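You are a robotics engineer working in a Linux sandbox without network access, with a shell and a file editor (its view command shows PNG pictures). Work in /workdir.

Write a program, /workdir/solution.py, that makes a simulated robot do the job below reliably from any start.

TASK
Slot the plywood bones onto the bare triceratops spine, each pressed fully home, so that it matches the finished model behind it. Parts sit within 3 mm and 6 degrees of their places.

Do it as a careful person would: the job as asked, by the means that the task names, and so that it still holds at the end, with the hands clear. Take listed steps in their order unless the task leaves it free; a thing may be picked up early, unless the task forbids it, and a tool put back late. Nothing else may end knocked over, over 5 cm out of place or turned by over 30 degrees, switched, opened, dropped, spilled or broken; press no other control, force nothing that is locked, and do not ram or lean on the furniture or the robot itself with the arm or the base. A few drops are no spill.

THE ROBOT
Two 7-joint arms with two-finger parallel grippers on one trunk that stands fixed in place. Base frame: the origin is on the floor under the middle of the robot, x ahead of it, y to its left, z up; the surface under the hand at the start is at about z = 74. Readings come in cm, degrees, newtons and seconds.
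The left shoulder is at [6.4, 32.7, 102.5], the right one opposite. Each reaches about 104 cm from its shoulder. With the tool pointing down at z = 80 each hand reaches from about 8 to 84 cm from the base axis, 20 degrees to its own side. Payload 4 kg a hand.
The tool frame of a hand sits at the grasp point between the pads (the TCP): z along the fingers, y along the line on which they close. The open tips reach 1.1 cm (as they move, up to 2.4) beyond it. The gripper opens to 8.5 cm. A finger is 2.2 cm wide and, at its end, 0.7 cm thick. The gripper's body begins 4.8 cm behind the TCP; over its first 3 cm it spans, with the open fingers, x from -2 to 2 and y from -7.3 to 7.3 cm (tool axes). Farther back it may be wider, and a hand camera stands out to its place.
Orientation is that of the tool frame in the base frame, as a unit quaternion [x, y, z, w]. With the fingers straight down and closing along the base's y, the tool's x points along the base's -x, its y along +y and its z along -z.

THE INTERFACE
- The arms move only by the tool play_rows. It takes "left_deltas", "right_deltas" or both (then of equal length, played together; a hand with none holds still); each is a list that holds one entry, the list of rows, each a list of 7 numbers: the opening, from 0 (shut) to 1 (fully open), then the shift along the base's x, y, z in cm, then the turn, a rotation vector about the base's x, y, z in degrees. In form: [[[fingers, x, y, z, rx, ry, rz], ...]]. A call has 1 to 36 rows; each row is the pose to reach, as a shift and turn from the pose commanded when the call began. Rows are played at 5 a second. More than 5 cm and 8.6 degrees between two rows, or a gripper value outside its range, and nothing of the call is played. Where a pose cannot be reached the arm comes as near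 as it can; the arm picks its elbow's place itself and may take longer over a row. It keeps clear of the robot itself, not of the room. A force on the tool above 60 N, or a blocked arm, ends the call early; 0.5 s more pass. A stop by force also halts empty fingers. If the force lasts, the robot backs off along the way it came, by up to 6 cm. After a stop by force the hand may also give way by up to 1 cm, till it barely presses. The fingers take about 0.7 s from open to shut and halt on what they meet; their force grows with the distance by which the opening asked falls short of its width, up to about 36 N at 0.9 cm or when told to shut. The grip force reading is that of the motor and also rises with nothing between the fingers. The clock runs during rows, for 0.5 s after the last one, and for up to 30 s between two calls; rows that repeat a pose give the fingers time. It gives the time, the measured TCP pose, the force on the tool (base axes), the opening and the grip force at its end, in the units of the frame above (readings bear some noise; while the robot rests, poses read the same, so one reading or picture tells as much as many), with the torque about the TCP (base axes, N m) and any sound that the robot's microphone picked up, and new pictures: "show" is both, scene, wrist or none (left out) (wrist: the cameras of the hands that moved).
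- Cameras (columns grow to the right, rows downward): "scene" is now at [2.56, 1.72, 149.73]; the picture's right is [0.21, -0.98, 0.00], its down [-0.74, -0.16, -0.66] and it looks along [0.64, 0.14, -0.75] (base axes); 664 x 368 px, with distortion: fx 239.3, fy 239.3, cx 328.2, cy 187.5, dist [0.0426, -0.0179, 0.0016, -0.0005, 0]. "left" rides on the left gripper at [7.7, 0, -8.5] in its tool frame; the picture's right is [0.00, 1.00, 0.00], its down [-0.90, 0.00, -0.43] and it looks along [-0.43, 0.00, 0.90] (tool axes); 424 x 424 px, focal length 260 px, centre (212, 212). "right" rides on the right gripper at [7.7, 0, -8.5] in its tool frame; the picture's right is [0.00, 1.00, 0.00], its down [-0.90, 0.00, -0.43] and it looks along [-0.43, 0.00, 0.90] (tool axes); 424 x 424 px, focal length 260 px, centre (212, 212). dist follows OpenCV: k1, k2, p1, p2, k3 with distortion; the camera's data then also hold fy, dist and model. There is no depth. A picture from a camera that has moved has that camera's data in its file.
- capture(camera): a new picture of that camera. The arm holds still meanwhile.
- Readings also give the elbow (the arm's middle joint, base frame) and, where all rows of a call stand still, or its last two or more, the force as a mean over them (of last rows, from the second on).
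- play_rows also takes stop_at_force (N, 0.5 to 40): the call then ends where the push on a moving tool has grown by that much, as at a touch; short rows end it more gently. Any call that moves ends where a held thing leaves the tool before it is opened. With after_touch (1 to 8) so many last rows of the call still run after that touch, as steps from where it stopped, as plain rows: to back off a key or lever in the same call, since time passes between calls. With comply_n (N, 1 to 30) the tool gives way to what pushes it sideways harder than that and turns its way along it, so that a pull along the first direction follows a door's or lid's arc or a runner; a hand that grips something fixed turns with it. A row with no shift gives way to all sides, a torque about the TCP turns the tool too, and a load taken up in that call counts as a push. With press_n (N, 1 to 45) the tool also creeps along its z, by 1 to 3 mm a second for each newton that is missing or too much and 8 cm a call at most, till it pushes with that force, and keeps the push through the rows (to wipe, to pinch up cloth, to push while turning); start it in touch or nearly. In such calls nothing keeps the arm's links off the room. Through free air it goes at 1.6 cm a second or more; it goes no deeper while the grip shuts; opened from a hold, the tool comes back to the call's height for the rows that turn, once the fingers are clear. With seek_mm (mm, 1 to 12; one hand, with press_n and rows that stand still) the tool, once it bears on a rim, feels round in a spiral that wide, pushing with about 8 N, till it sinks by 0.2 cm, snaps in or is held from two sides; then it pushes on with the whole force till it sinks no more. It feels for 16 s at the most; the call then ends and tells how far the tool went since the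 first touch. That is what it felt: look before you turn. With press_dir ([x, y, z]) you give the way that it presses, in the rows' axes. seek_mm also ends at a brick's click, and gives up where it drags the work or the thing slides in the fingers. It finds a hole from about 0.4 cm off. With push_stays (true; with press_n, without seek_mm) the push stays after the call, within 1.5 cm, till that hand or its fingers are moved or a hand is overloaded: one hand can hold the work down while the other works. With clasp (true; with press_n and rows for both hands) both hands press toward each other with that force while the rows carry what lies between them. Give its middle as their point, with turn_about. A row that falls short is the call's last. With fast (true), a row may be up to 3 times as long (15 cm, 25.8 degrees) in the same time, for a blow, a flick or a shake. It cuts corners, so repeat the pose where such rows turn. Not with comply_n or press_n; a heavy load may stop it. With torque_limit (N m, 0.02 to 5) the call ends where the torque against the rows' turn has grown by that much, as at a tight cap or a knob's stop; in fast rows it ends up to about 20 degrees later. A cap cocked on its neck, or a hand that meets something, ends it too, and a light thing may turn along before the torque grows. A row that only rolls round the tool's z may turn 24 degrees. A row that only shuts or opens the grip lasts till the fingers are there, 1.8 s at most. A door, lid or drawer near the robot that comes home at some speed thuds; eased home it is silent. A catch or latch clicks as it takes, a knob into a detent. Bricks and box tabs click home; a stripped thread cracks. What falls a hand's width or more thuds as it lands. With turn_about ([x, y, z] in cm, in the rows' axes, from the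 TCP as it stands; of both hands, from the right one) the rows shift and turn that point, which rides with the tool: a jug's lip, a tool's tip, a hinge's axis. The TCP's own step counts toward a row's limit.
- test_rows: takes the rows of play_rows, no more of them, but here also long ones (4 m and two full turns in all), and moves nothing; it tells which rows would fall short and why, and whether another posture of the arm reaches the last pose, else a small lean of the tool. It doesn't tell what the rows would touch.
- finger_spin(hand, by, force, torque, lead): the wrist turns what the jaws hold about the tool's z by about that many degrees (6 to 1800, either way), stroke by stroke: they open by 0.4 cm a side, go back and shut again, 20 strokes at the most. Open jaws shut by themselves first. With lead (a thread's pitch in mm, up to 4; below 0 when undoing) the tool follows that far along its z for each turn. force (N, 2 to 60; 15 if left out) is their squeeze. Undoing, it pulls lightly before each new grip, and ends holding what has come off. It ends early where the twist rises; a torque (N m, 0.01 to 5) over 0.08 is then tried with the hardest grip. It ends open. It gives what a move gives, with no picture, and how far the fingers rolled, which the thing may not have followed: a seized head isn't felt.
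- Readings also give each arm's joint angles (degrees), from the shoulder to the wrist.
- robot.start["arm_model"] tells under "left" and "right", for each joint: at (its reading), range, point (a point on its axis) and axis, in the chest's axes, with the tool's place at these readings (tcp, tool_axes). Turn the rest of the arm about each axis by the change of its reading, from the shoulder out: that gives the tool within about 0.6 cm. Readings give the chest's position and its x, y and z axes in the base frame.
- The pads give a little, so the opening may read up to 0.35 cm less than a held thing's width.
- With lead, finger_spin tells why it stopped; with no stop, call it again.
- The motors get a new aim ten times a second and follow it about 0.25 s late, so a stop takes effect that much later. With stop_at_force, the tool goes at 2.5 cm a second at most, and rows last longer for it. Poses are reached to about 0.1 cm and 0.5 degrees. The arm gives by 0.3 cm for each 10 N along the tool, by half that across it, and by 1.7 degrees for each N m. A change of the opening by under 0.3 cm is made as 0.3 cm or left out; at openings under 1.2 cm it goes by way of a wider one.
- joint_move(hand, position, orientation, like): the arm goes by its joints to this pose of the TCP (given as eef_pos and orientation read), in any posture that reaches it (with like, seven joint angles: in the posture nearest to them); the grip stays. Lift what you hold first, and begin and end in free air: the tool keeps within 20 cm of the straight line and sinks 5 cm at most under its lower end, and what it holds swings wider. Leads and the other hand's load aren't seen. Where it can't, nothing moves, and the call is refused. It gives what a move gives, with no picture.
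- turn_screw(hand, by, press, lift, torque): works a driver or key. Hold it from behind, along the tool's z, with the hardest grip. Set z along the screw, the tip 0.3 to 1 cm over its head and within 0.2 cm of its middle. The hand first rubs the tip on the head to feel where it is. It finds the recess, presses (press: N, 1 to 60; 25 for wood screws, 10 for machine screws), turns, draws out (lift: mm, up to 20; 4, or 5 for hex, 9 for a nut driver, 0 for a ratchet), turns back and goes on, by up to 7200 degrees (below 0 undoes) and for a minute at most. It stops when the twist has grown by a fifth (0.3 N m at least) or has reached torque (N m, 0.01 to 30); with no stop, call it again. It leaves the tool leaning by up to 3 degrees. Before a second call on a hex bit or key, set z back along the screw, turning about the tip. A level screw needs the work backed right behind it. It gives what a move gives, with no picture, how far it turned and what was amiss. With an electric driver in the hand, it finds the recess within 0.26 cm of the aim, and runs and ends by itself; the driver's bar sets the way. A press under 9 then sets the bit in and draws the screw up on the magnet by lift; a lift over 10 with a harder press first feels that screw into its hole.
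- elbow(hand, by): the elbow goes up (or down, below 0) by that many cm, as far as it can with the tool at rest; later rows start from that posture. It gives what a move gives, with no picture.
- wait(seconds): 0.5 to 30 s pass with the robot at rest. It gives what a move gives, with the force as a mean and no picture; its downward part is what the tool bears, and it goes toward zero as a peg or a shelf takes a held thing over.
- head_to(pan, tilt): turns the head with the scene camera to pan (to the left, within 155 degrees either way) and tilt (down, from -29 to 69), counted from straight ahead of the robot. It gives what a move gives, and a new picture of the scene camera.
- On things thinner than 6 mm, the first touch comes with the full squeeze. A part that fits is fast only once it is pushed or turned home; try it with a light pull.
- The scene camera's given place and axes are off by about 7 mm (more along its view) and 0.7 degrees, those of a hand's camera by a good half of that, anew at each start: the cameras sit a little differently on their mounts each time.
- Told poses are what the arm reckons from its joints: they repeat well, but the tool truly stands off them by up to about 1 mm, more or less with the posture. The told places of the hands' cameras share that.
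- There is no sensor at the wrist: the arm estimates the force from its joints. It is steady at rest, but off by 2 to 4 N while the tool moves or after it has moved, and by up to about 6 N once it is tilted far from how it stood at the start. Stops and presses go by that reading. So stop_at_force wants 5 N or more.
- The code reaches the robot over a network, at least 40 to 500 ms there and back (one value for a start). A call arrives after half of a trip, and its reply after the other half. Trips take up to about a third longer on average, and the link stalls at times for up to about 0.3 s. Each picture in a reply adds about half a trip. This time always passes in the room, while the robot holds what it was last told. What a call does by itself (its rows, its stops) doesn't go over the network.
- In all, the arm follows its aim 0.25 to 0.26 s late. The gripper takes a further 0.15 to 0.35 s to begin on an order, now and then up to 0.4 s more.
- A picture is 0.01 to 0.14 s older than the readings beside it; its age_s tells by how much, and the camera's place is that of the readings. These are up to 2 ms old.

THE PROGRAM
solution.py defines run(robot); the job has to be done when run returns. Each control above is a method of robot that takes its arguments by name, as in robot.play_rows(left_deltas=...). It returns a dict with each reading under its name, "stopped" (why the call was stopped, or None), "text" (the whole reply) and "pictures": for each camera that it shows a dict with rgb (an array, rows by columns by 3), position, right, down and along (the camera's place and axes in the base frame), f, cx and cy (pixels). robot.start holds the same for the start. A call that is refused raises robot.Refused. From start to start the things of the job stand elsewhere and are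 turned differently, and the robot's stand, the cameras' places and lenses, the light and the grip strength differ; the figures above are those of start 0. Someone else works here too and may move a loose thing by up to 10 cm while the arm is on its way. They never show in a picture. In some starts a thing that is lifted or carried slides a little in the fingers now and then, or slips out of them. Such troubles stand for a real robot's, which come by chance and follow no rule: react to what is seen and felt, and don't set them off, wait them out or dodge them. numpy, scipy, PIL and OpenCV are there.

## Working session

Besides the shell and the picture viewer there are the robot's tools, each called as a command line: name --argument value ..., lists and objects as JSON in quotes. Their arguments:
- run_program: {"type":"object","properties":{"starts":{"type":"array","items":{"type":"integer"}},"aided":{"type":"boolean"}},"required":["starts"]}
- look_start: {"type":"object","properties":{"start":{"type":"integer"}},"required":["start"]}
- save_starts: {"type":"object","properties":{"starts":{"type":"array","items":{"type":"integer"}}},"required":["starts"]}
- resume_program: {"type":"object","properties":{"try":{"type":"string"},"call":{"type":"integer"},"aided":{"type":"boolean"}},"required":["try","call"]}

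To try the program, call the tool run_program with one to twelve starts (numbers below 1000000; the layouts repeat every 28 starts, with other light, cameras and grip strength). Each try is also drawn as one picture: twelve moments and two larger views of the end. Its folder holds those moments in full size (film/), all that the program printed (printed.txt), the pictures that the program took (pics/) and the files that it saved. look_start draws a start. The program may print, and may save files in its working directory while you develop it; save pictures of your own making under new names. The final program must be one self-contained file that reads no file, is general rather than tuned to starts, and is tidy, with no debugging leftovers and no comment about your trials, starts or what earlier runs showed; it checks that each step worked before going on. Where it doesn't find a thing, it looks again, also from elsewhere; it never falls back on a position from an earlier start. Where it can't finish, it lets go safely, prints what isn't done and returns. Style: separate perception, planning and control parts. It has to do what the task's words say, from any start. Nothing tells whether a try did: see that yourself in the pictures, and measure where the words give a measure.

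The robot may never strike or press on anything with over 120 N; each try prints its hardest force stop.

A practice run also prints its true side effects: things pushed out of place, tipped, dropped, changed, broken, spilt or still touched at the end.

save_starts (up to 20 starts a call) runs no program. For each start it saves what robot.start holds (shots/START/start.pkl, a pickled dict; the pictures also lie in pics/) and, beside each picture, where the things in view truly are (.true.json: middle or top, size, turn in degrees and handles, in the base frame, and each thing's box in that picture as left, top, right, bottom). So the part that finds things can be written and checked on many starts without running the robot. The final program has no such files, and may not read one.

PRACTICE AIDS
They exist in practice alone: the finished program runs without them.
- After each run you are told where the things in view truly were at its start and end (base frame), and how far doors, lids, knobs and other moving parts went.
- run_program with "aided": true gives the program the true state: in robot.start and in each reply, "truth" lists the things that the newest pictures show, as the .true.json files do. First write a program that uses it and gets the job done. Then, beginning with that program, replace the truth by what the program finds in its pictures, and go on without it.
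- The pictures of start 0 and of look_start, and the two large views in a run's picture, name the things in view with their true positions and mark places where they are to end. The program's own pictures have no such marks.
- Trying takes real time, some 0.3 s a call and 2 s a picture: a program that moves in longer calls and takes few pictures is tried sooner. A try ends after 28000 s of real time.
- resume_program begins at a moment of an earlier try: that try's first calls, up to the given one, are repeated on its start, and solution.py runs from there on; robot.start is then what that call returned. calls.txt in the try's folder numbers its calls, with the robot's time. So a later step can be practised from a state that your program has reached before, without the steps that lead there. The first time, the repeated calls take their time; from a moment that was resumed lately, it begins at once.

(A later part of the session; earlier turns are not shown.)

```bash
cd /workdir && cat src/25_hand.py src/30_perception.py
```

```text
# ======================================================================================
# The hand's shape
# ======================================================================================

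FULL_GAP = 8.5
CAMERA_PLACE = np.array([7.68, 0, -8.45])
CAMERA_AXES = turn((0, -25.47, 0)) @ turn((0, 0, 90))
CAMERA = pose(CAMERA_PLACE, CAMERA_AXES)


def tip_reach(gap):
    """How far the fingertips stand out beyond the TCP."""
    return np.sqrt(5.715 ** 2 - (gap / 2 - 0.49) ** 2) - 3.27


class HandShape:
    """The gripper at some opening, as prisms along the tool's x."""

    def __init__(self, gap):
        pad, tip = gap / 2, tip_reach(gap)
        knuckle = np.interp(gap, (0, FULL_GAP), (6.1, 6.9)), np.interp(gap, (0, FULL_GAP), (-6.3, -8.9))

        def box(y0, y1, z0, z1):
            return [(y0, z0), (y1, z0), (y1, z1), (y0, z1)]

        finger = [(1.1, box(pad, pad + 0.7, tip - 3.8, tip)),
                  (1.0, box(pad + 0.1, pad + 1.3, tip - 4.4, tip - 0.6)),
                  (1.4, [(pad + 0.1, tip - 5.2), (pad + 3.1, tip - 5.8), (pad + 2.9, tip - 4.5), (pad + 0.1, tip - 3.8)]),
                  (1.4, [(pad + 1.5, tip - 5.6), (knuckle[0] - 1.2, knuckle[1] - 1.2), knuckle, (pad + 3.0, tip - 4.6)]),
                  (1.9, [(0.6, -8.0), (2.0, -8.0), (pad + 1.5, tip - 5.3), (pad + 0.1, tip - 5.3)])]
        prisms = [(-w, w, [(side * y, z) for y, z in corners][::side]) for w, corners in finger for side in (1, -1)]
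        prisms += [(-2.0, 2.0, box(-knuckle[0], knuckle[0], -9.5, knuckle[1])), (-2.0, 2.0, box(-3.2, 3.2, -9, -5.7))]
        self.seen_by_own_camera = len(prisms)
        prisms += [(-3.8, 3.8, box(-4.3, 4.3, -14, -7.8)), (-4.6, 4.6, box(-4.6, 4.6, -31, -14)),
                   (-5.4, 10.2, box(-2.3, 2.3, -12.2, -7.4)), (0, 8.2, box(-5, 5, -17.5, -12.5))]
        self.corners = np.array([[(x, y, z) for x in (x0, x1) for y, z in profile] for x0, x1, profile in prisms])
        profiles = self.corners[:, :4]
        sides = np.cross(np.roll(profiles, -1, 1) - profiles, (1, 0, 0))
        ends = np.broadcast_to([(-1.0, 0, 0), (1.0, 0, 0)], (len(prisms), 2, 3))
        self.normals = np.concatenate([sides / np.linalg.norm(sides, axis=2, keepdims=True), ends], 1)
        self.offsets = (self.normals * self.corners[:, [0, 1, 2, 3, 0, 4]]).sum(2)

    def clearance(self, tool, points):
        """The least distance from the hand at this pose to the points."""
        local = transform(inverse(tool), points)
        local = local[(local[:, 2] < 6) & (np.abs(local[:, 1]) < 11) & (np.abs(local[:, 0] - 2.5) < 11)]
        if not len(local):
            return 3.0
        beyond = (local @ self.normals.reshape(-1, 3).T).reshape(len(local), -1, 6) - self.offsets
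        return min(beyond.max(2).min(), 3.0)

    def lowest(self, tool):
        return transform(tool, self.corners)[..., 2].min()
# ======================================================================================
# Perception: draw the kit as it is believed to stand and compare that with pictures
# ======================================================================================

FINE = 3
FACES = 5
TOP_FACE, FLAT_FACE = 2, 4
WIDE_STEPS = (12, 9, 6, 4, 3, 2, 2)
NARROW_STEPS = (4, 3, 2, 2)
# Each colour as (log red/green, log blue/green), counted from the colour of the table.
TINTS = {"grey": (0, 0), "wood": (0.23, -0.35), "rim": (0.35, -0.45), "brown": (0.4, -0.45), "pale": (0.04, -0.19),
         "yellow": (0.22, -1.0), "orange": (0.5, -0.72), "green": (-0.38, -0.6), "blue": (-0.52, 0.44)}


def camera_pose(picture):
    axes = np.array([picture["right"], picture["down"], picture["along"]]).T
    return pose(picture["position"], Rotation.from_matrix(axes).as_matrix())


class View:
    """A picture, the camera that took it, and a mask of the pixels that count."""

    def __init__(self, picture, mount):
        self.focal = float(picture["f"])
        self.centre = np.array([picture["cx"], picture["cy"]]) - 0.5
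        rgb = np.asarray(picture["rgb"])
        if picture.get("dist") is not None:
            lens = np.array([[self.focal, 0, self.centre[0]], [0, picture.get("fy", self.focal), self.centre[1]],
                             [0, 0, 1]])
            plain = lens.copy()
            plain[1, 1] = self.focal
            rgb = cv2.undistort(rgb, lens, np.asarray(picture["dist"], float), None, plain)
        self.rgb = rgb.astype(np.float32)
        self.place = Link(camera_pose(picture))
        self.chain = [self.place, mount]
        self.mask = np.zeros(rgb.shape[:2], np.uint8)
        self.mask[4:-4, 4:-4] = 1
        self.maps = {}

    @property
    def pose(self):
        return composed(self.chain)

    def project(self, points):
        seen = transform(inverse(self.pose), points)
        return seen[..., :2] / np.maximum(seen[..., 2:], 1e-3) * self.focal + self.centre

    def sample(self, image, points):
        at = self.project(points).clip(-1e4, 1e4).astype(np.float32)
        return cv2.remap(image, at[..., 0], at[..., 1], cv2.INTER_LINEAR)

    def hide(self, solids, margin):
        """Masks convex solids, each given by its corners."""
        covered = np.zeros_like(self.mask)
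        for corners in solids:
            if transform(inverse(self.pose), corners)[:, 2].min() > 0.5:
                cv2.fillConvexPoly(covered, cv2.convexHull(self.project(corners).astype(np.int32)), 1)
        self.mask[cv2.dilate(covered, np.ones((2 * margin + 1,) * 2, np.uint8)) > 0] = 0

    def likeness(self, colour):
        """How much each pixel looks like that colour: 1 or -1, and 0 where masked."""
        if not self.maps:
            logs = np.log(cv2.GaussianBlur(self.rgb, (0, 0), 0.8) + 3)
            tint = logs[..., [0, 2]] - logs[..., [1]]
            area = np.stack(np.broadcast_arrays(np.arange(38.0, 88)[:, None], np.arange(-50.0, 50), TABLE_HEIGHT), -1)
            table = self.sample(np.dstack([tint, logs[..., 1], self.mask.astype(np.float32)]), area).reshape(-1, 4)
            table = table[table[:, 3] > 0.99]
            if len(table) < 30:
                table = np.dstack([tint, logs[..., 1]]).reshape(-1, 3)
            warmth = table[:, 0] - table[:, 1]
            usual = np.median(table[warmth <= np.quantile(warmth, 0.5)], 0)
            self.maps = {"tint": tint - usual[:2], "light": logs[..., 1] - usual[2]}
        if colour not in self.maps:
            aim, tint = np.array(TINTS[colour], np.float32), self.maps["tint"]
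            strength = np.clip(tint @ aim / max(aim @ aim, 1e-6), 0.65, 1.4)
            miss = np.linalg.norm(tint - strength[..., None] * aim, axis=2) / (0.09 + 0.09 * np.linalg.norm(aim))
            alike = 1 / (1 + miss ** 4)
            if colour == "pale":
                alike *= np.clip(self.maps["light"] / 0.2 + 0.5, 0, 1)
            self.maps[colour] = ((2 * alike - 1) * self.mask).astype(np.float32)
        return self.maps[colour]


def render(view, bodies):
    """Which face of which body shows at each fine pixel (0 for none), and 1 / its depth."""
    size = np.array(view.rgb.shape[1::-1]) * FINE
    nearness, labels = np.zeros(size[::-1], np.float32), np.zeros(size[::-1], np.uint8)
    focal, centre, to_camera = view.focal * FINE, (view.centre + 0.5) * FINE - 0.5, inverse(view.pose)
    for index, body in enumerate(bodies):
        plate, frame = body.plate, to_camera @ body.pose
        points = transform(frame, plate.points)
        if points[:, 2].min() < 1:
            continue
        pixels = points[:, :2] / points[:, 2:] * focal + centre
        low = np.maximum(np.floor(pixels.min(0)), 0).astype(int)
        high = np.minimum(np.ceil(pixels.max(0)) + 1, size).astype(int)
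        if (high <= low).any():
            continue
        count, normals = len(plate.quads), plate.normals @ frame[:3, :3].T
        offsets = (normals * points[plate.anchors]).sum(1)
        faces = np.full((high - low)[::-1], count + 2, np.uint8)
        corners = np.round((pixels - low) * 16).astype(np.int32)
        for face in np.argsort(-np.linalg.norm(points[plate.quads].mean(1), axis=1)):
            if offsets[face] < 0:
                cv2.fillConvexPoly(faces, corners[plate.quads[face]], int(face), 8, 4)
        for side in (0, 1):
            if offsets[count + side] < 0:
                cv2.fillPoly(faces, [corners[side * count:(side + 1) * count]], count + side, 8, 4)

        def per_face(values, dtype=np.float32):
            return cv2.LUT(faces, np.resize(np.append(values, 0), 256).astype(dtype))

        planes, near = normals / np.minimum(offsets, -1e-3)[:, None], 1 / points[:, 2]
        x, y = (((np.arange(low[i], high[i]) - centre[i]) / focal).astype(np.float32) for i in (0, 1))
        here = np.clip(per_face(planes[:, 0]) * x + per_face(planes[:, 1]) * y[:, None] + per_face(planes[:, 2]),
                       per_face(np.r_[near[plate.quads].min(1), [near.min()] * 2]),
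                       per_face(np.r_[near[plate.quads].max(1), [near.max()] * 2]))
        kinds = np.r_[np.arange(count) * (plate.colour == "wood"), FLAT_FACE, FLAT_FACE]
        window = np.s_[low[1]:high[1], low[0]:high[0]]
        in_front = here > nearness[window]
        np.copyto(nearness[window], here, where=in_front)
        np.copyto(labels[window], per_face(kinds + 1 + FACES * index, np.uint8), where=in_front)
    return labels, nearness


def paint(view, bodies, labels, span):
    """The rendered faces in the colours that the picture has there.

    While the poses are rough, narrow faces take their colour from the boards' tops instead.
    """
    height, width = view.mask.shape
    painted = np.zeros_like(view.rgb)
    tops = [FACES * index + 1 + TOP_FACE for index, body in enumerate(bodies) if body.plate.colour == "wood"]
    on_top = np.isin(labels[1::FINE, 1::FINE], tops) & (view.mask > 0)
    wood = np.median(view.rgb[on_top], 0) if on_top.sum() > 50 else np.array([200.0, 150.0, 90.0])
    for label in np.flatnonzero(np.bincount(labels[::FINE, ::FINE].ravel())):
        area = cv2.compare(labels, int(label), cv2.CMP_EQ)
        x, y, w, h = cv2.boundingRect(area)
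        x0, y0 = max(x // FINE - 3, 0), max(y // FINE - 3, 0)
        x1, y1 = min((x + w) // FINE + 4, width), min((y + h) // FINE + 4, height)
        cover = cv2.resize(area[y0 * FINE:y1 * FINE, x0 * FINE:x1 * FINE], (x1 - x0, y1 - y0),
                           interpolation=cv2.INTER_AREA)
        cover = cv2.GaussianBlur(cover.astype(np.float32) / 255, (0, 0), 0.7)[..., None]
        window = np.s_[y0:y1, x0:x1]
        is_board = label and bodies[(label - 1) // FACES].plate.colour == "wood"
        if span > 20 and is_board and label not in tops:
            colour = wood * 0.75
        elif span > 20 and not is_board and label % FACES:
            colour = wood * (0.6, 0.48, 0.45)
        else:
            weight = cover ** 8 * view.mask[window][..., None] + 1e-9
            weighted = view.rgb[window] * weight
            mean = weighted.sum((0, 1)) / weight.sum()
            colour = (cv2.blur(weighted, (span, span)) + 0.02 * mean) / (cv2.blur(weight, (span, span)) + 0.02)[..., None]
        painted[window] += cover * colour
    return painted


class Edges:
    """Points on the edges of one body, and where one view shows each along its normal."""

    def __init__(self, view, body, points, normals, aims, weights):
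        self.view, self.body, self.normals, self.aims, self.weights = view, body, normals, aims, weights
        self.points = transform(inverse(body.pose), points)

    def misses(self):
        return (self.view.project(transform(self.body.pose, self.points)) * self.normals).sum(1) - self.aims

    def agreement(self):
        return self.weights * np.exp(-(self.misses() / 0.9) ** 2)

    def gradients(self, columns):
        """How the misses change with the links that have a place among the columns."""
        points, camera = transform(self.body.pose, self.points), self.view.pose
        seen = transform(inverse(camera), points)
        slope = np.c_[self.normals, -(self.normals * seen[:, :2] / seen[:, 2:]).sum(1)] * self.view.focal / seen[:, 2:]
        slope = slope @ camera[:3, :3].T
        result = np.zeros((len(points), len(columns), 6))
        for sign, chain in ((1, self.body.chain), (-1, self.view.chain)):
            for depth, link in enumerate(chain):
                if link in columns:
                    frame = composed(chain[:depth + 1])
                    twist = np.radians(np.cross(points - frame[:3, 3], slope))
                    result[:, columns[link]] += sign * np.c_[slope @ frame[:3, :3], twist @ frame[:3, :3]]
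        return result.reshape(len(points), -1)


def match(view, bodies, reach):
    """Looks for each drawn edge in the picture, up to that many pixels to either side."""
    labels, nearness = render(view, bodies)
    drawn = paint(view, bodies, labels, 6 * reach + 1)
    coarse, square = labels[1::FINE, 1::FINE], np.ones((3, 3), np.uint8)
    gx, gy = (cv2.Sobel(drawn, cv2.CV_32F, *order) / 8 for order in ((1, 0), (0, 1)))
    xx, xy, yy = (gx * gx).sum(2), (gx * gy).sum(2), (gy * gy).sum(2)
    steepness = np.sqrt(xx + yy)
    ys, xs = np.nonzero((cv2.dilate(coarse, square) != cv2.erode(coarse, square)) & (view.mask > 0) & (steepness > 3))
    if len(xs) < 10:
        return []
    angle = 0.5 * np.arctan2(2 * xy[ys, xs], (xx - yy)[ys, xs])
    pixels, normals = np.c_[xs, ys], np.c_[np.cos(angle), np.sin(angle)]

    def across(image, offsets):
        at = (pixels[:, None] + normals[:, None] * np.asarray(offsets)[:, None]).astype(np.float32)
        return cv2.remap(image, at[..., 0], at[..., 1], cv2.INTER_LINEAR, borderMode=cv2.BORDER_REPLICATE)

    before, at_edge, after = across(steepness, (-1, 0, 1)).T
    crest = (at_edge >= before) & (at_edge > after)
    if not crest.any():
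        return []
    pixels, normals = pixels[crest], normals[crest]
    stride, half = max(0.5, reach / 6), 5
    steps = round(reach / stride)
    soft = [cv2.GaussianBlur(image, (0, 0), stride) if stride > 0.5 else image for image in (drawn, view.rgb)]
    wanted = across(soft[0], np.arange(-half, half + 1) * stride)
    wanted -= wanted.mean(1, keepdims=True)
    seen = across(soft[1], np.arange(-half - steps, half + steps + 1) * stride)
    seen = np.lib.stride_tricks.sliding_window_view(seen, 2 * half + 1, axis=1)
    seen = seen - seen.mean(-1, keepdims=True)
    wanted_power, seen_power = (wanted ** 2).sum((1, 2))[:, None] + 1, (seen ** 2).sum((2, 3)) + 1
    gain = np.clip(np.sqrt(seen_power / wanted_power), 0.6, 1.7)
    scores = 2 * np.einsum("nsck,nkc->ns", seen, wanted) / (seen_power / gain + wanted_power * gain)
    rows, best = np.arange(len(scores)), scores.argmax(1)
    within = (best > 0) & (best < 2 * steps)
    best = best.clip(1, 2 * steps - 1)
    left, peak, right = (scores[rows, best + i] for i in (-1, 0, 1))
    shifts = stride * (best - steps + np.clip(0.5 * (right - left) / np.maximum(2 * peak - left - right, 1e-6), -0.5, 0.5))
    power = np.minimum(wanted_power[:, 0], seen_power[rows, best])
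    weights = within * np.clip((peak - 0.7) / 0.25, 0, 1) * power / (power + 2000)

    around = np.array(list(itertools.product(range(-4, 5, 2), repeat=2)))
    fine = (pixels[:, None] * FINE + 1 + around).clip(0, np.array(labels.shape[::-1]) - 1)
    nearest = fine[rows, nearness[fine[..., 1], fine[..., 0]].argmax(1)]
    owners = (labels[nearest[:, 1], nearest[:, 0]].astype(int) - 1) // FACES
    depths = 1 / np.maximum(nearness[nearest[:, 1], nearest[:, 0]], 1e-3)
    points = transform(view.pose, np.c_[(pixels - view.centre) / view.focal, np.ones(len(rows))] * depths[:, None])
    aims = (pixels * normals).sum(1) + shifts
    return [Edges(view, body, *(values[owners == index] for values in (points, normals, aims, weights)))
            for index, body in enumerate(bodies) if (owners == index).any()]


def fit(scenes, freedom, reaches):
    """Adjusts links so that the bodies of each (view, bodies) lie on their edges in the picture.

    freedom gives for each link how far it may be off: three shifts and three turns.
    """
    columns = {link: index for index, link in enumerate(freedom)}
    before = [link.pose.copy() for link in freedom]
    firmness = 1 / np.concatenate([np.maximum(spread, 1e-3) for spread in freedom.values()]) ** 2
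    found = []
    for reach in reaches:
        found = [edges for view, bodies in scenes for edges in match(view, bodies, reach)]
        for _ in range(4):
            normal = np.diag(firmness)
            pull = np.concatenate([deviation(old, link.pose) for old, link in zip(before, freedom)]) * firmness
            for edges in found:
                misses, gradients = edges.misses(), edges.gradients(columns)
                weights = 0.1 * edges.weights / (1 + (misses / (0.25 * reach)) ** 2) ** 2
                normal += gradients.T @ (gradients * weights[:, None])
                pull += gradients.T @ (weights * misses)
            for link, step in zip(freedom, -np.linalg.solve(normal, pull).reshape(-1, 6)):
                link.pose = link.pose @ pose(step[:3], turn(step[3:]))
    return found


def support(found, bodies, view=None):
    """The share of these bodies' edges that the pictures bear out."""
    values = [edges.agreement() for edges in found if edges.body in bodies and view in (None, edges.view)]
    return sum(value.sum() for value in values) / (sum(len(value) for value in values) + 15)


def colour_samples(bodies, frame):
    """Points that should show a certain colour, as (point in that frame, colour, weight)."""
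    groups = {"wood": [], "surround": [], "ply": []}
    for body in bodies:
        plate, to_frame = body.plate, inverse(frame) @ body.pose
        if plate.colour == "wood":
            length, width, height = plate.high
            for x, y in itertools.product(np.linspace(0.7 - length, length - 0.7, 9), np.linspace(0.7 - width, width - 0.7, 5)):
                groups["wood"].append((transform(to_frame, (x, y, height)), "wood"))
            for share, side in itertools.product(np.linspace(-1, 1, 9), (-1, 1)):
                for x, y in ((share * length, side * (width + 1.8)), (side * (length + 1.8), share * width)):
                    groups["surround"].append((transform(to_frame, (x, y, height / 2)), "grey"))
        elif plate is not POST:
            groups["ply"] += [(transform(to_frame, (x, 0, z)), plate.colour) for x, z in plate.inner_points(1.1)]
    groups = [group for group in groups.values() if group]
    return [(point, colour, 1 / len(group) / len(groups)) for group in groups for point, colour in group]


def search(view, samples, height, low, high, step, count=1):
    """The level poses within an area that best explain the colours, as (score, pose)."""
    pad = int(max(np.linalg.norm(point[:2]) for point, _, _ in samples) / step) + 2
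    xs, ys = (np.arange(-pad, (high[i] - low[i]) / step + pad + 1) * step + low[i] for i in (0, 1))
    shape = len(xs) - 2 * pad, len(ys) - 2 * pad
    keys = [(round(point[2] / step) * step, colour) for point, colour, _ in samples]
    layers = {(z, colour): view.sample(view.likeness(colour), np.stack(np.broadcast_arrays(xs[:, None], ys, height + z), -1))
              for z, colour in set(keys)}
    points, yaws = np.array([point for point, _, _ in samples]), np.arange(0, 360, 5)
    scores = np.zeros((len(yaws), *shape), np.float32)
    for score, yaw in zip(scores, yaws):
        cells = np.round(transform(pose(yaw=yaw), points)[:, :2] / step).astype(int) + pad
        for (i, j), key, (_, _, weight) in zip(cells, keys, samples):
            score += weight * layers[key][i:i + shape[0], j:j + shape[1]]
    results, apart = [], int(3 / step)
    for _ in range(count):
        k, i, j = np.unravel_index(scores.argmax(), scores.shape)
        results.append((float(scores[k, i, j]), pose((xs[i + pad], ys[j + pad], height), yaw=yaws[k])))
        scores[np.abs(wrapped(yaws - yaws[k])) < 40, max(i - apart, 0):i + apart + 1, max(j - apart, 0):j + apart + 1] = -1
    return results


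def colour_score(view, bodies, all_bodies):
    """How well the visible flat faces of these bodies show their colours, from -1 to 1."""
    labels = render(view, all_bodies)[0][1::FINE, 1::FINE]
    total, area = 0.0, 10
    for body in bodies:
        face = (labels == FACES * all_bodies.index(body) + 1 + FLAT_FACE) & (view.mask > 0)
        total, area = total + view.likeness(body.plate.colour)[face].sum(), area + face.sum()
    return total / area
```

```bash
cd /workdir && cat src/40_planning.py && cat dev/load.py dev/t6.py dev/truth.py
```

```text
# ======================================================================================
# Planning: postures, paths, viewpoints and grasps
# ======================================================================================

POINTING_DOWN = np.diag([1.0, -1.0, -1.0])
CEILING = TABLE_HEIGHT + 17.5
PICK_GAP, RELEASE_GAP = 2.0, 1.5
LOW_HOVER = JOINT_OVERLAP + 0.5


def tool_axes(yaw, lean=(0, 0, 0)):
    return turn(lean) @ turn(UP * yaw) @ POINTING_DOWN


def yaw_and_lean(tool):
    along = tool[:3, 2]
    axis = np.cross(-UP, along)
    lean = unit(axis) * np.degrees(np.arctan2(np.linalg.norm(axis), -along[2]))
    return bearing(turn(-lean) @ tool[:3, 0]), lean


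def signed_angle(a, b, axis):
    return np.degrees(np.arctan2(np.cross(a, b) @ axis, a @ b))


class ArmModel:
    """An arm with its elbow up, for judging which tool poses suit it."""

    def __init__(self, start, hand):
        model = start["arm_model"][hand]
        points = np.array(model["point"] + [model["tcp"]], float)
        self.upper, self.fore, self.hand = np.linalg.norm(np.diff(points[[1, 3, 5, 7]], axis=0), axis=1)
        self.shoulder = np.array(start["chest position"]) + (*points[0, :2], points[1, 2])
        self.reach = self.upper + self.fore - 0.6

    def wrist(self, tool):
        return tool[:3, 3] - self.hand * tool[:3, 2]

    def stretch(self, tool):
        return np.linalg.norm(self.wrist(tool) - self.shoulder)

    def heading(self, point):
        return bearing(point - self.shoulder)

    def elbow(self, tool):
        line = self.wrist(tool) - self.shoulder
        span = min(np.linalg.norm(line), self.reach)
        along, line = (span ** 2 + self.upper ** 2 - self.fore ** 2) / (2 * span), unit(line)
        return self.shoulder + along * line + np.sqrt(max(self.upper ** 2 - along ** 2, 0)) * unit(UP - line[2] * line)

    def wrist_angles(self, tool):
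        """The forearm's twist, the wrist's bend and the hand's roll."""
        wrist = self.wrist(tool)
        forearm = unit(wrist - self.elbow(tool))
        hinge = unit(np.cross(forearm, tool[:3, 2]))
        return (signed_angle(unit(np.cross(UP, wrist - self.shoulder)), hinge, forearm),
                signed_angle(forearm, tool[:3, 2], hinge), signed_angle(-hinge, tool[:3, 1], tool[:3, 2]))

    def strain(self, tool):
        """0 for an easy pose, more toward the arm's limits, and infinite beyond them."""
        stretch = self.stretch(tool)
        if not 31 < stretch <= self.reach or np.linalg.norm(self.wrist(tool)[:2]) < 29:
            return np.inf
        twist, bend, roll = np.abs(self.wrist_angles(tool))
        if twist > 100 or not 12 < bend < 112 or roll > 152:
            return np.inf
        excess = [(stretch - self.reach + 4) / 4, (38 - stretch) / 7, (twist - 60) / 40, (30 - bend) / 18,
                  (bend - 100) / 12, (roll - 95) / 57]
        return float(np.sum(np.maximum(excess, 0) ** 2))

    def eased(self, tool, pivot, slack=0.0):
        """The pose, leaned about a pivot as little as brings it within reach."""
        axis = unit(np.cross(self.wrist(tool) - pivot, self.shoulder - self.wrist(tool)))
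        for angle in np.arange(0, 45, 0.5):
            leaned = turned_about(tool, axis * angle, pivot)
            if self.stretch(leaned) <= self.reach - slack:
                break
        return leaned

    def spheres(self, tool):
        """The arm and hand as centres and radii."""
        elbow, wrist = self.elbow(tool), self.wrist(tool)
        hand = transform(tool, [(0, 0, -24), (0, 0, -17), (5, 0, -15), (0, 0, -9), (7.5, 0, -10), (0, 3.5, -5),
                                (0, -3.5, -5), (0, 0, 0)])
        centres = np.vstack([np.linspace(self.shoulder, elbow, 7), np.linspace(elbow, wrist, 6), hand])
        return centres, np.r_[[6.5] * 7, [5.5] * 6, 5, 5, 5, 6, 3.5, 3.5, 3.5, 4]


def sphere_gap(first, second):
    distances = np.linalg.norm(first[0][:, None] - second[0], axis=2)
    return (distances - first[1][:, None] - second[1]).min()


def cloud(bodies):
    return np.vstack([transform(body.pose, body.plate.cloud) for body in bodies] + [np.zeros((0, 3))])


def line_path(model, start, goal, pivot):
    """Closely spaced poses from start to goal, turning the way that the wrist can.

    pivot is a point of the tool; the tool leans about it where the arm would not reach.
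    """
    (yaw, lean), (last_yaw, last_lean) = yaw_and_lean(start), yaw_and_lean(goal)
    first, last = transform(start, pivot), transform(goal, pivot)
    slack = min(model.reach - max(model.stretch(start), model.stretch(goal)), 1.0)
    options = []
    for swing in wrapped(last_yaw - yaw) * np.ones(2) - (0, np.copysign(360, wrapped(last_yaw - yaw))):
        count = int(max(np.linalg.norm(last - first) / 0.8, np.hypot(swing, np.linalg.norm(last_lean - lean)) / 1.8)) + 1
        path = []
        for share in np.arange(1, count + 1) / count:
            point = first + share * (last - first)
            axes = tool_axes(yaw + share * swing, lean + share * (last_lean - lean))
            path.append(model.eased(pose(point - axes @ pivot, axes), point, min(slack, 1.0) - 0.01))
        rolls = np.unwrap([model.wrist_angles(tool)[2] for tool in [start] + path[::-5][::-1]], period=360)
        options.append((np.abs(rolls).max(), path))
        if options[0][0] < 165:
            break
    return min(options, key=lambda option: option[0])[1]


def thinned(start, path, stride):
    """As few of the poses as leave no step longer than the stride or wider than a row allows."""
    kept = [start]
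    for tool, following in zip(path, path[1:] + [None]):
        if following is None or np.any(np.array(separation(kept[-1], following)) > (stride, 7.5)):
            kept.append(tool)
    return kept[1:]


def viewpoints(model, target, distances, preference):
    """Tool poses whose camera looks at the target, the best first.

    preference(direction, tool) rates a direction of view; less is better.
    """
    leans = [np.zeros(3)] + [angle * turn(UP * side)[0] for angle in (12, 24, 34, 44) for side in range(0, 360, 30)]
    rated = []
    for yaw, lean in itertools.product(range(0, 360, 15), leans):
        axes = tool_axes(yaw, lean)
        direction = axes @ CAMERA_AXES[:, 2]
        for rank, distance in enumerate(distances):
            tool = pose(target - distance * direction - axes @ CAMERA_PLACE, axes)
            cost = preference(direction, tool)
            if cost < np.inf:
                rated.append((cost + model.strain(tool) + 0.3 * rank + np.linalg.norm(lean) / 200, tool))
    return [tool for cost, tool in sorted(rated, key=lambda entry: entry[0]) if cost < np.inf]


def facing(normal, elevation):
    """Prefers views of a face with that normal from about that many degrees above."""
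    def preference(direction, _):
        squareness, steepness = abs(unit(direction[:2]) @ normal[:2]), np.degrees(np.arcsin(-direction[2]))
        if squareness < 0.55 or abs(steepness - elevation) > 16:
            return np.inf
        return 5 * (1 - min(squareness, 0.92)) ** 2 + ((steepness - elevation) / 16) ** 2
    return preference


def from_above(model, roll):
    """Prefers steep views with the hand rolled by that much."""
    def preference(direction, tool):
        return np.inf if direction[2] > -0.7 else ((model.wrist_angles(tool)[2] - roll) / 25) ** 2
    return preference


def pad_area(plate, tool):
    """How much of the plate lies between the pads, with the tool's pose given in the plate's frame."""
    local = transform(inverse(tool), plate.dots)
    beyond = local[:, 2] - tip_reach(PLY)
    return np.sum((np.abs(local[:, 0]) < 1.1) & (beyond < 0) & (beyond > -3.8)) * DOT_SPACING ** 2


@functools.cache
def face_grasps(kind, tilt, camera_side):
    """Tool poses, in a piece's frame, that pinch its faces from above; the firmest first."""
    plate = SHAPES[kind]
    axes = turn((0, tilt, 0)) @ tool_axes(90 - 90 * camera_side)
    if kind in CARRIERS:
        x, z = SLOT_ENDS[kind]
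        tips = [np.array([x + side * aside, 0, z + above])
                for side in (1, -1) for aside in np.arange(1.35, 3.7, 0.3) for above in np.arange(-1.6, 1.0, 0.35)]
    else:
        depths = (1.8, 1.3, 0.8) if kind == "frill" else (0.9, 0.7, 0.5, 0.3)
        tips = [UP * (plate.high[2] - 0.8) + depth * axes[:, 2] for depth in depths]
    tools = [pose(tip - tip_reach(PLY) * axes[:, 2], axes) for tip in tips]
    areas = [pad_area(plate, tool) for tool in tools]
    return [tools[i] for i in np.argsort(areas)[::-1] if areas[i] > 1.2]


class Transfer:
    """A way to take a piece to its seat: which arm, the tool in the piece's frame, and the seat."""

    def __init__(self, arm, grasp, seat, cost):
        self.arm, self.grasp, self.seat, self.cost = arm, grasp, seat, cost


def work_strain(model, tool, rise):
    """The strain of working at a pose and straight above it."""
    return max(model.strain(tool), model.strain(shifted(tool, UP * rise)))


def plan_transfer(world, arms, piece, seat):
    """The easiest way to take a piece from where it stands to its seat, or None."""
    around = cloud([body for body in world.bodies() if body is not piece])
    picking, releasing = HandShape(PICK_GAP), HandShape(RELEASE_GAP)
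    options = []
    for arm, tilt, side, end in itertools.product(arms, range(-45, 46, 5), (1, -1), equivalents(piece.kind, seat)):
        grasps = face_grasps(piece.kind, tilt, side)
        if grasps:
            cost = (work_strain(arm.model, piece.pose @ grasps[0], HOLDER_DEPTH + 0.4)
                    + work_strain(arm.model, world.spine.link.pose @ end @ grasps[0], LOW_HOVER)
                    + (tilt / 22) ** 2 + abs(tilt) / 60 + 0.3 * (tilt * side > 0))
            if cost < np.inf:
                options.append((cost, arm, grasps, end))
    for cost, arm, grasps, end in sorted(options, key=lambda option: option[0]):
        for grasp in grasps:
            pick, place = piece.pose @ grasp, world.spine.link.pose @ end @ grasp
            if (work_strain(arm.model, pick, HOLDER_DEPTH + 0.4) + work_strain(arm.model, place, LOW_HOVER) < np.inf
                    and releasing.clearance(place, around) > 0.22 and picking.clearance(pick, around) > 0.3):
                return Transfer(arm, grasp, end, cost)
    return None
import glob,sys,pickle,time
for f in sorted(glob.glob('/workdir/src/[0-8]*.py')):
    exec(compile(open(f).read(),f,'exec'))
np.set_printoptions(suppress=True,linewidth=200,precision=2)
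def overlay(v,bodies):
    label,_=render(v,bodies)
    im=cv2.resize(v.rgb.astype(np.uint8)[:,:,::-1],None,fx=FINE,fy=FINE,interpolation=cv2.INTER_CUBIC)
    e=(label!=np.roll(label,1,0))|(label!=np.roll(label,1,1))
    im[e]=(255,255,0)
    m=cv2.resize(v.mask,None,fx=FINE,fy=FINE,interpolation=cv2.INTER_NEAREST)
    im[(m!=np.roll(m,1,0))|(m!=np.roll(m,1,1))]=(0,0,255)
    return im
def montage(ims,nc,path='v/o.png',scale=1):
    ims=[cv2.resize(i,None,fx=scale,fy=scale,interpolation=cv2.INTER_AREA) for i in ims]
    H=max(i.shape[0] for i in ims);W=max(i.shape[1] for i in ims)
    ims=[np.pad(i,((0,H-i.shape[0]),(0,W-i.shape[1]),(0,0))) for i in ims]
    while len(ims)%nc: ims.append(np.zeros_like(ims[0]))
    cv2.imwrite(path,np.vstack([np.hstack(ims[i:i+nc]) for i in range(0,len(ims),nc)]))
def eef(L,h): return pose(L[h+'_eef_pos'],Rotation.from_quat(L[h+'_orientation']).as_matrix())
exec(open('dev/load.py').read())
from truth import layout
class A: pass
def mk(s):
    st=pickle.load(open(f'shots/{s}/start.pkl','rb')); L=layout(s); w=World()
    for b,n in zip(w.boards,('bones','legs','spine')): b.link.pose=pose((*L[n][0],74),yaw=L[n][1]); b.found=True
    w.model.link.pose=pose((L['spine'][0][0]+30,L['spine'][0][1],83),yaw=-115); w.model.found=True
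    arms=[]
    for h in HANDS: a=A(); a.hand=h; a.model=ArmModel(st,h); arms.append(a)
    return w,arms
if __name__=='__main__':
  for s in range(28):
    w,arms=mk(s); out=[]; t=time.time()
    for kind,seat in seats(['middle rib','long rib','short rib']):
        opts=[(plan_transfer(w,arms,p,seat),p) for p in w.pieces if p.kind==kind and p.carrier is not w.spine]
        good=[o for o in opts if o[0]]
        if not good: out.append('  ---NONE--- '); opts[0][1].put(w.spine,seat); continue
        T,p=min(good,key=lambda o:o[0].cost)
        out.append(f"{T.arm.hand[0]}{np.degrees(np.arccos(-T.grasp[2,2])):3.0f} {T.cost:3.1f} {pad_area(p.plate,T.grasp):3.1f}|")
        p.put(w.spine,T.seat)
    print(f'{s:2d}',*out,round(time.time()-t,1))
  print(arms[0].model.__dict__)
import json,glob,numpy as np
def layout(s):
    T={}
    for f in glob.glob(f'/workdir/shots/{s}/pics/*.true.json'):
        for t in json.load(open(f))['things']:
            L=T.setdefault(t['name'],[])
            if not any(np.allclose(t['centre'],u['centre'],atol=.2) for u in L): L.append(t)
    def cy(n): return np.array(T[n][0]['centre'][:2]),T[n][0]['yaw']
    def R(a): a=np.radians(a); return np.array([[np.cos(a),-np.sin(a)],[np.sin(a),np.cos(a)]])
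    c,a=cy('dinosaur spine'); out={'spine':(c+R(a)@[0.575,0],a)}
    if 'bone holder' in T: out['bones']=cy('bone holder')
    else:
        c,a=cy('yellow shoulder bone'); a+=90; out['bones']=(c-R(a)@[4,0],a)
    if 'leg holder' in T: out['legs']=cy('leg holder')
    else: out['legs']=(np.mean([t['centre'][:2] for n in ('blue foreleg','green hind leg') for t in T[n]],0),T['blue foreleg'][0]['yaw'])
    return out
```

```bash
cd /workdir && cat dev/base2.py && cat dev/ex4.py && cat dev/show.py && cat dev/t5.py && ls runs/007_start12 && head -c 3000 runs/007_start12/calls.txt && tail -30 runs/007_start12/printed.txt
```

```text
import pickle, numpy as np, cv2
from scipy.spatial.transform import Rotation as Rot
np.set_printoptions(suppress=True,linewidth=200,precision=2)
CAM_P=np.array([7.68,0,-8.45]); a_=np.radians(25.48)
CAM_R=np.array([[0,1,0],[-np.cos(a_),0,-np.sin(a_)],[-np.sin(a_),0,np.cos(a_)]]).T
SH={'left':np.array([6.2,33,102.5]),'right':np.array([6.2,-33,102.5])}
def Rz(a): return Rot.from_euler('z',a,degrees=True).as_matrix()
def Ry(a): return Rot.from_euler('y',a,degrees=True).as_matrix()
DOWN=np.diag([1.,-1,-1])
def down(yaw,tilt=0): return Rz(yaw)@Ry(tilt)@DOWN
def wrap(a): return (a+180)%360-180
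def view_pose(target,az,el,dist,flip=False):
    az,el=np.radians([az,el])
    al=np.array([np.cos(az)*np.cos(el),np.sin(az)*np.cos(el),-np.sin(el)])
    r=np.array([np.sin(az),-np.cos(az),0.])
    if flip: r=-r
    d=np.cross(al,r)
    R=np.array([r,d,al]).T@CAM_R.T
    return np.array(target)-al*dist-R@CAM_P,R
def split(R):
    z=R[:,2]; ax=np.cross([0,0,-1.],z); s=np.linalg.norm(ax)
    lean=ax/max(s,1e-9)*np.degrees(np.arctan2(s,-z[2]))
    U=Rot.from_rotvec(-lean,degrees=True).as_matrix()@R
    return np.degrees(np.arctan2(U[1,0],U[0,0])),lean
def heading(h,p,R):
    w=p-31*R[:,2]-SH[h]; return np.degrees(np.arctan2(w[1],w[0]))
class Rig:
    def __init__(s,robot):
        s.r=robot; s.last=robot.start; s.shots=[]; s.g={'left':1.,'right':1.}
    def pose(s,h):
        return np.array(s.last[h+'_eef_pos']),Rot.from_quat(s.last[h+'_orientation']).as_matrix()
    def log(s,h,tag):
        L=s.last; print(tag,h,'t',L['t'],L[h+'_eef_pos'],'F',L[h+'_contact_force'],'gap',L[h+'_finger_gap'],L[h+'_grasp_force'],np.round(L[h+'_joint angles']).astype(int).tolist(),L['stopped'] or '',[l for l in L['text'].split('\n') if 'sound' in l or 'heard' in l])
    def jm(s,h,p,R,**k):
        try:
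            s.last=s.r.joint_move(hand=h,position=[float(x) for x in p],orientation=[float(x) for x in Rot.from_matrix(R).as_quat()],**k)
            return True
        except s.r.Refused as e:
            print('refused',e); return False
    def rows(s,h,rows,**k):
        s.last=s.r.play_rows(**{h+'_deltas':[[[float(x) for x in r] for r in rows]]},**k); return s.last
    def go(s,h,p,R,g=None,step=3.5,astep=8.,**k):
        if g is not None: s.g[h]=g
        p=np.array(p,float)
        p0,R0=s.pose(h); y0,l0=split(R0); y1,l1=split(R)
        j7=s.last[h+'_joint angles'][6]
        dy=wrap(y1-y0); dh=wrap(heading(h,p,R)-heading(h,p0,R0))
        sg=1 if h=='right' else -1
        pred=j7+sg*(dy-dh)
        if abs(pred)>180: dy-=sg*360*np.sign(pred)
        n=int(max(np.ceil(np.linalg.norm(p-p0)/step),np.ceil((np.hypot(dy,np.linalg.norm(l1-l0))*1.1)/astep),1))
        P=[(p0+(p-p0)*i/n,Rot.from_rotvec(l0+(l1-l0)*i/n,degrees=True).as_matrix()@down(y0+dy*i/n)) for i in range(1,n+1)]
        while P:
            c,P=P[:20],P[20:]
            s.rows(h,[[s.g[h],*(a-p0),*Rot.from_matrix(b@R0.T).as_rotvec(degrees=True)] for a,b in c],**k)
            p0,R0=c[-1]
            if s.last['stopped']: break
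    def grip(s,h,g):
        s.g[h]=g; s.rows(h,[[g,0,0,0,0,0,0]]*3)
    def shot(s,h,tag):
        o=s.r.capture(camera=h)
        s.shots.append(dict(tag=tag,hand=h,pic=o['pictures'][h],truth=o.get('truth'),last={k:v for k,v in s.last.items() if k not in('pictures','truth')}))
        pickle.dump(s.shots,open('shots.pkl','wb'))
        return o
def run(robot):
    g=Rig(robot)
    T={}
    for t in robot.start['truth']: T.setdefault(t['name'],[]).append(t)
    h='left'
    g.go('right',[42,-30,105],down(0))
    g.go(h,[50,10,100],down(-45),0)
    aim=np.array([55,3,95.]); R=down(-45)
    def rd(tag):
        p,Rm=g.pose(h); print(tag,p-aim,Rot.from_matrix(Rm@R.T).as_rotvec(degrees=True),g.last[h+'_contact_force'],g.last['t'])
    p0,_=g.pose(h); print(p0)
    g.go(h,aim,R); rd('go')
    for i in range(4): g.last=robot.wait(seconds=0.5); rd('wait')
    for d in [(0.05,0,0)]*4+[(-0.05,0,0)]*4+[(0,0.05,0)]*4+[(0,-0.05,0)]*4+[(0,0,-1),(0,0,1),(0,0,3),(0,0,-3),(3,0,0),(-3,0,0),(0,3,0),(0,-3,0),(0,-3,0),(0,3,0)]:
        aim=aim+d; g.rows(h,[[0,*d,0,0,0]]); rd(str(d))
        if np.abs(d).max()>.5: g.rows(h,[[0,0,0,0,0,0,0]]*2); rd('  still')
    g.rows(h,[[0,0,0,0,0,0,8*i] for i in range(1,12)]); R=Rz(88)@R; rd('turn')
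    for i in range(3): g.last=robot.wait(seconds=0.5); rd('wait')
    g.rows(h,[[0,0,0,0,0,0,-8*i] for i in range(1,12)]); R=Rz(-88)@R; rd('turn')
    for i in range(3): g.last=robot.wait(seconds=0.5); rd('wait')
    g.go(h,[42,30,105],down(0),1)
    SHOW=np.array([42,-8,106.])
    h='right'; first=True
    for name in ('blue foreleg','green hind leg'):
        t=T[name][0]; p=np.r_[t['centre'][:2],t['foot_top_z'][1]+0.9]; a=t['yaw']
        if abs(wrap(a))>90: a+=180
        R=down(a)
        g.go(h,np.r_[p[:2],94],R,0.24); g.go(h,p+[0,0,3],R); g.go(h,p,R,step=1); g.log(h,'at '+name)
        g.grip(h,0); g.shot(h,name+' held')
        g.go(h,p+[0,0,2],R,step=.7); g.go(h,np.r_[p[:2],103],R)
        g.go(h,SHOW,down(0)); g.log(h,'show')
        g.go('left',*view_pose(SHOW+[0,0,-5],-90,12,21,True))
        g.shot('left',name+' face'); g.shot(h,name+' own')
        if first:
            g.go('left',*view_pose(SHOW+[0,0,4],-90,5,30,True)); g.shot('left','gripper a')
            g.go(h,SHOW,down(90)); g.shot('left','gripper b'); g.go(h,SHOW,down(0)); first=False
        g.go(h,np.r_[p[:2],103],R); g.go(h,p+[0,0,3],R); g.go(h,p,R,step=.5); g.log(h,'back'); g.grip(h,.24); g.go(h,np.r_[p[:2],103],R)
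    g.go('left',*view_pose(SHOW+[0,0,4],-90,5,30,True))
    g.go(h,SHOW,down(90)); g.shot('left','gripper c'); g.grip(h,1); g.shot('left','gripper d')
import sys,pickle,cv2,numpy as np
S=pickle.load(open(sys.argv[1]+'/shots.pkl','rb'))
tags=sys.argv[4:] 
sc=float(sys.argv[2]); nc=int(sys.argv[3])
ims=[]
for s in S:
    if tags and s['tag'] not in tags: continue
    im=cv2.resize(s['pic']['rgb'][:,:,::-1],None,fx=sc,fy=sc,interpolation=cv2.INTER_CUBIC)
    cv2.putText(im,s['tag'],(5,25),0,0.8,(0,0,255),2); ims.append(im)
while len(ims)%nc: ims.append(np.zeros_like(ims[0]))
cv2.imwrite('v/show.png',np.vstack([np.hstack(ims[i:i+nc]) for i in range(0,len(ims),nc)]))
exec(open('dev/load.py').read())
from truth import layout
print(CAMERA_AXES.T)
D=[]
for s in range(28):
    st=pickle.load(open(f'shots/{s}/start.pkl','rb'))
    D.append(np.r_[deviation(eef(st,'left')@CAMERA,camera_pose(st['pictures']['left'])),deviation(eef(st,'right')@CAMERA,camera_pose(st['pictures']['right'])),st['pictures']['left']['f'],st['pictures']['right']['f'],st['chest position']])
print(np.mean(D,0).round(3),np.std(D,0).round(3),sep='\n')
ims=[]
for r,tags in (('006',['long rib hover','long rib face','long rib after']),('007',['gripper a','gripper b','gripper d'])):
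    S={s['tag']:s for s in pickle.load(open(f'runs/{r}_start12/shots.pkl','rb'))}
    for t in tags:
        s=S[t]; v=View(s['pic'],Link())
        for h in HANDS:
            sh=HandShape(s['last'][h+'_finger_gap']); c=transform(eef(s['last'],h),sh.corners)
            v.hide(c[:sh.seen_by_own_camera] if h==s['hand'] else c,0)
        ims.append(overlay(v,[]))
montage(ims,3,scale=.5)
for s in range(28):
    st=pickle.load(open(f'shots/{s}/start.pkl','rb')); L=layout(s); v=View(st['pictures']['scene'],Link()); w=World(); t=time.time(); out=[]
    for b,n in zip(w.boards,('bones','legs','spine',None)):
        res=search(v,colour_samples(w.group(b),b.link.pose),b.height,(35,-60),(115 if n is None else 90,60),1.,3)
        sc,T=res[0]
        if n: out.append(f"{sc:.2f}/{res[1][0]:.2f} e{np.linalg.norm(T[:2,3]-L[n][0]):4.1f} {wrapped(bearing(T[:,0])-L[n][1]):4.0f} |")
        else: out.append(f"{sc:.2f}/{res[1][0]:.2f} {T[:2,3]-L['spine'][0]} {bearing(T[:,0]):.0f}")
    print(s,*out,round(time.time()-t,1))
calls.txt
film
film.png
pics
printed.txt
shots.pkl
solution.py
1 4.7 s play_rows
2 6.5 s play_rows
3 11.2 s play_rows
4 12.7 s play_rows
5 14.1 s wait
6 15.4 s wait
7 16.8 s wait
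8 18.1 s wait
9 19.1 s play_rows
10 20.2 s play_rows
11 21.3 s play_rows
12 22.3 s play_rows
13 23.4 s play_rows
14 24.4 s play_rows
15 25.4 s play_rows
16 26.4 s play_rows
17 27.4 s play_rows
18 28.5 s play_rows
19 29.5 s play_rows
20 30.6 s play_rows
21 31.6 s play_rows
22 32.6 s play_rows
23 33.6 s play_rows
24 34.7 s play_rows
25 35.8 s play_rows
26 37.2 s play_rows
27 38.3 s play_rows
28 39.6 s play_rows
29 40.6 s play_rows
30 41.8 s play_rows
31 43.0 s play_rows
32 44.3 s play_rows
33 45.3 s play_rows
34 46.6 s play_rows
35 47.6 s play_rows
36 48.9 s play_rows
37 50.1 s play_rows
38 51.3 s play_rows
39 52.4 s play_rows
40 53.6 s play_rows
41 54.6 s play_rows
42 55.8 s play_rows
43 56.9 s play_rows
44 58.2 s play_rows
45 61.2 s play_rows
46 62.5 s wait
47 63.9 s wait
48 65.2 s wait
49 68.3 s play_rows
50 69.7 s wait
51 71.0 s wait
52 72.4 s wait
53 75.3 s play_rows
54 78.4 s play_rows
55 79.6 s play_rows
56 81.4 s play_rows
57 83.4 s play_rows
58 83.8 s capture
59 85.4 s play_rows
60 87.3 s play_rows
61 90.3 s play_rows
62 94.3 s play_rows
63 94.7 s capture
64 95.1 s capture
65 96.9 s play_rows
66 97.3 s capture
67 100.9 s play_rows
68 101.3 s capture
69 104.8 s play_rows
70 107.8 s play_rows
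71 109.7 s play_rows
72 112.0 s play_rows
73 114.3 s play_rows
74 116.1 s play_rows
75 118.3 s play_rows
76 119.8 s play_rows
77 121.4 s play_rows
78 124.0 s play_rows
79 124.4 s capture
80 126.0 s play_rows
81 127.9 s play_rows
82 130.9 s play_rows
83 132.6 s play_rows
84 132.9 s capture
85 133.4 s capture
86 136.6 s play_rows
87 138.4 s play_rows
88 140.7 s play_rows
89 142.5 s play_rows
90 144.6 s play_rows
91 146.3 s play_rows
92 151.2 s play_rows
93 152.9 s play_rows
94 153.2 s capture
95 155.6 s play_rows
96 156.0 s capture
(0, 0, 3) [ 0.02 -0.06  0.02] [ 0.06 -0.15 -0.03] [1.7, -0.9, -1.0] 40.6
  still [ 0.02 -0.04  0.02] [ 0.06 -0.15 -0.03] [1.6, -0.8, -0.5] 41.8
(0, 0, -3) [0.   0.03 0.13] [ 0.06 -0.15 -0.03] [-0.1, 1.5, 0.0] 43.0
  still [-0.01  0.01  0.11] [ 0.06 -0.15 -0.03] [-0.1, 1.5, 0.2] 44.3
(3, 0, 0) [-0.05 -0.04  0.01] [ 0.11 -0.04 -0.03] [-0.1, 0.1, 0.7] 45.3
  still [-0.06 -0.02  0.04] [ 0.06 -0.15 -0.03] [0.0, -0.1, 1.2] 46.6
(-3, 0, 0) [-0.05  0.    0.08] [ 0.08 -0.41 -0.03] [0.3, 0.0, -0.5] 47.6
  still [-0.02 -0.01  0.05] [ 0.06 -0.15 -0.03] [0.5, -0.5, -0.4] 48.9
(0, 3, 0) [ 0.01 -0.03  0.12] [ 0.02 -0.26 -0.03] [0.5, 0.0, -0.6] 50.1
  still [ 0.   -0.07  0.08] [ 0.06 -0.15 -0.03] [0.5, -0.1, -0.8] 51.3
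(0, -3, 0) [0.04 0.04 0.04] [ 0.17 -0.19 -0.03] [0.7, -1.1, -1.4] 52.4
  still [0.02 0.03 0.06] [ 0.06 -0.15 -0.03] [1.0, -1.1, -0.5] 53.6
(0, -3, 0) [-0.03 -0.02  0.04] [ 0.17 -0.19  0.08] [0.2, 1.1, 0.0] 54.6
  still [-0.03 -0.02  0.04] [ 0.06 -0.15 -0.03] [1.0, 1.4, -0.3] 55.8
(0, 3, 0) [-0.06 -0.07  0.07] [-0.09 -0.21 -0.03] [-0.1, -0.3, 0.3] 56.9
  still [-0.04 -0.06  0.02] [ 0.06 -0.15 -0.03] [0.0, -0.7, 0.6] 58.2
turn [-0.04  0.    0.06] [-0.17 -0.19 -0.08] [-0.3, -0.1, 1.2] 61.2
wait [-0.02  0.01  0.06] [-0.11 -0.04 -0.29] [-0.3, -0.1, 1.2] 62.5
wait [-0.02  0.01  0.07] [-0.06 -0.15 -0.29] [-0.3, -0.2, 1.2] 63.9
wait [-0.02  0.01  0.07] [-0.06 -0.15 -0.29] [-0.4, -0.1, 1.2] 65.2
turn [ 0.   -0.03  0.06] [ 0.06 -0.15 -0.28] [1.7, 0.8, 0.3] 68.3
wait [ 0.   -0.03  0.05] [-0.04 -0.11 -0.28] [1.6, 0.9, 0.3] 69.7
wait [ 0.   -0.03  0.05] [-0.04 -0.11 -0.28] [1.6, 0.9, 0.3] 71.0
wait [ 0.   -0.03  0.05] [-0.04 -0.11 -0.28] [1.7, 0.9, 0.3] 72.4
at blue foreleg right t 81.4 [58.97, -26.54, 84.81] F [-0.2, -0.3, 0.2] gap 2.04 0.1 [11, 41, 7, 84, -5, 55, -80]  []
show right t 90.3 [41.97, -8.03, 106.0] F [0.9, -0.6, 0.3] gap 0.6 29.1 [25, 19, -14, 82, 4, 80, -39]  []
back right t 112.0 [59.4, -26.38, 86.34] F [-0.1, 0.2, 22.6] gap 0.63 30.2 [11, 40, 7, 83, -5, 56, -81]  []
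at green hind leg right t 121.4 [63.88, -25.32, 85.34] F [0.2, -0.9, 0.9] gap 2.01 0.0 [12, 47, 8, 72, -6, 61, -82]  []
show right t 130.9 [42.02, -8.01, 106.07] F [0.8, -0.7, 0.1] gap 0.6 30.1 [25, 19, -13, 82, 4, 80, -38]  []
back right t 140.7 [63.94, -25.34, 85.44] F [0.5, -0.7, 2.1] gap 0.6 29.2 [11, 47, 8, 72, -7, 62, -81]  []
```

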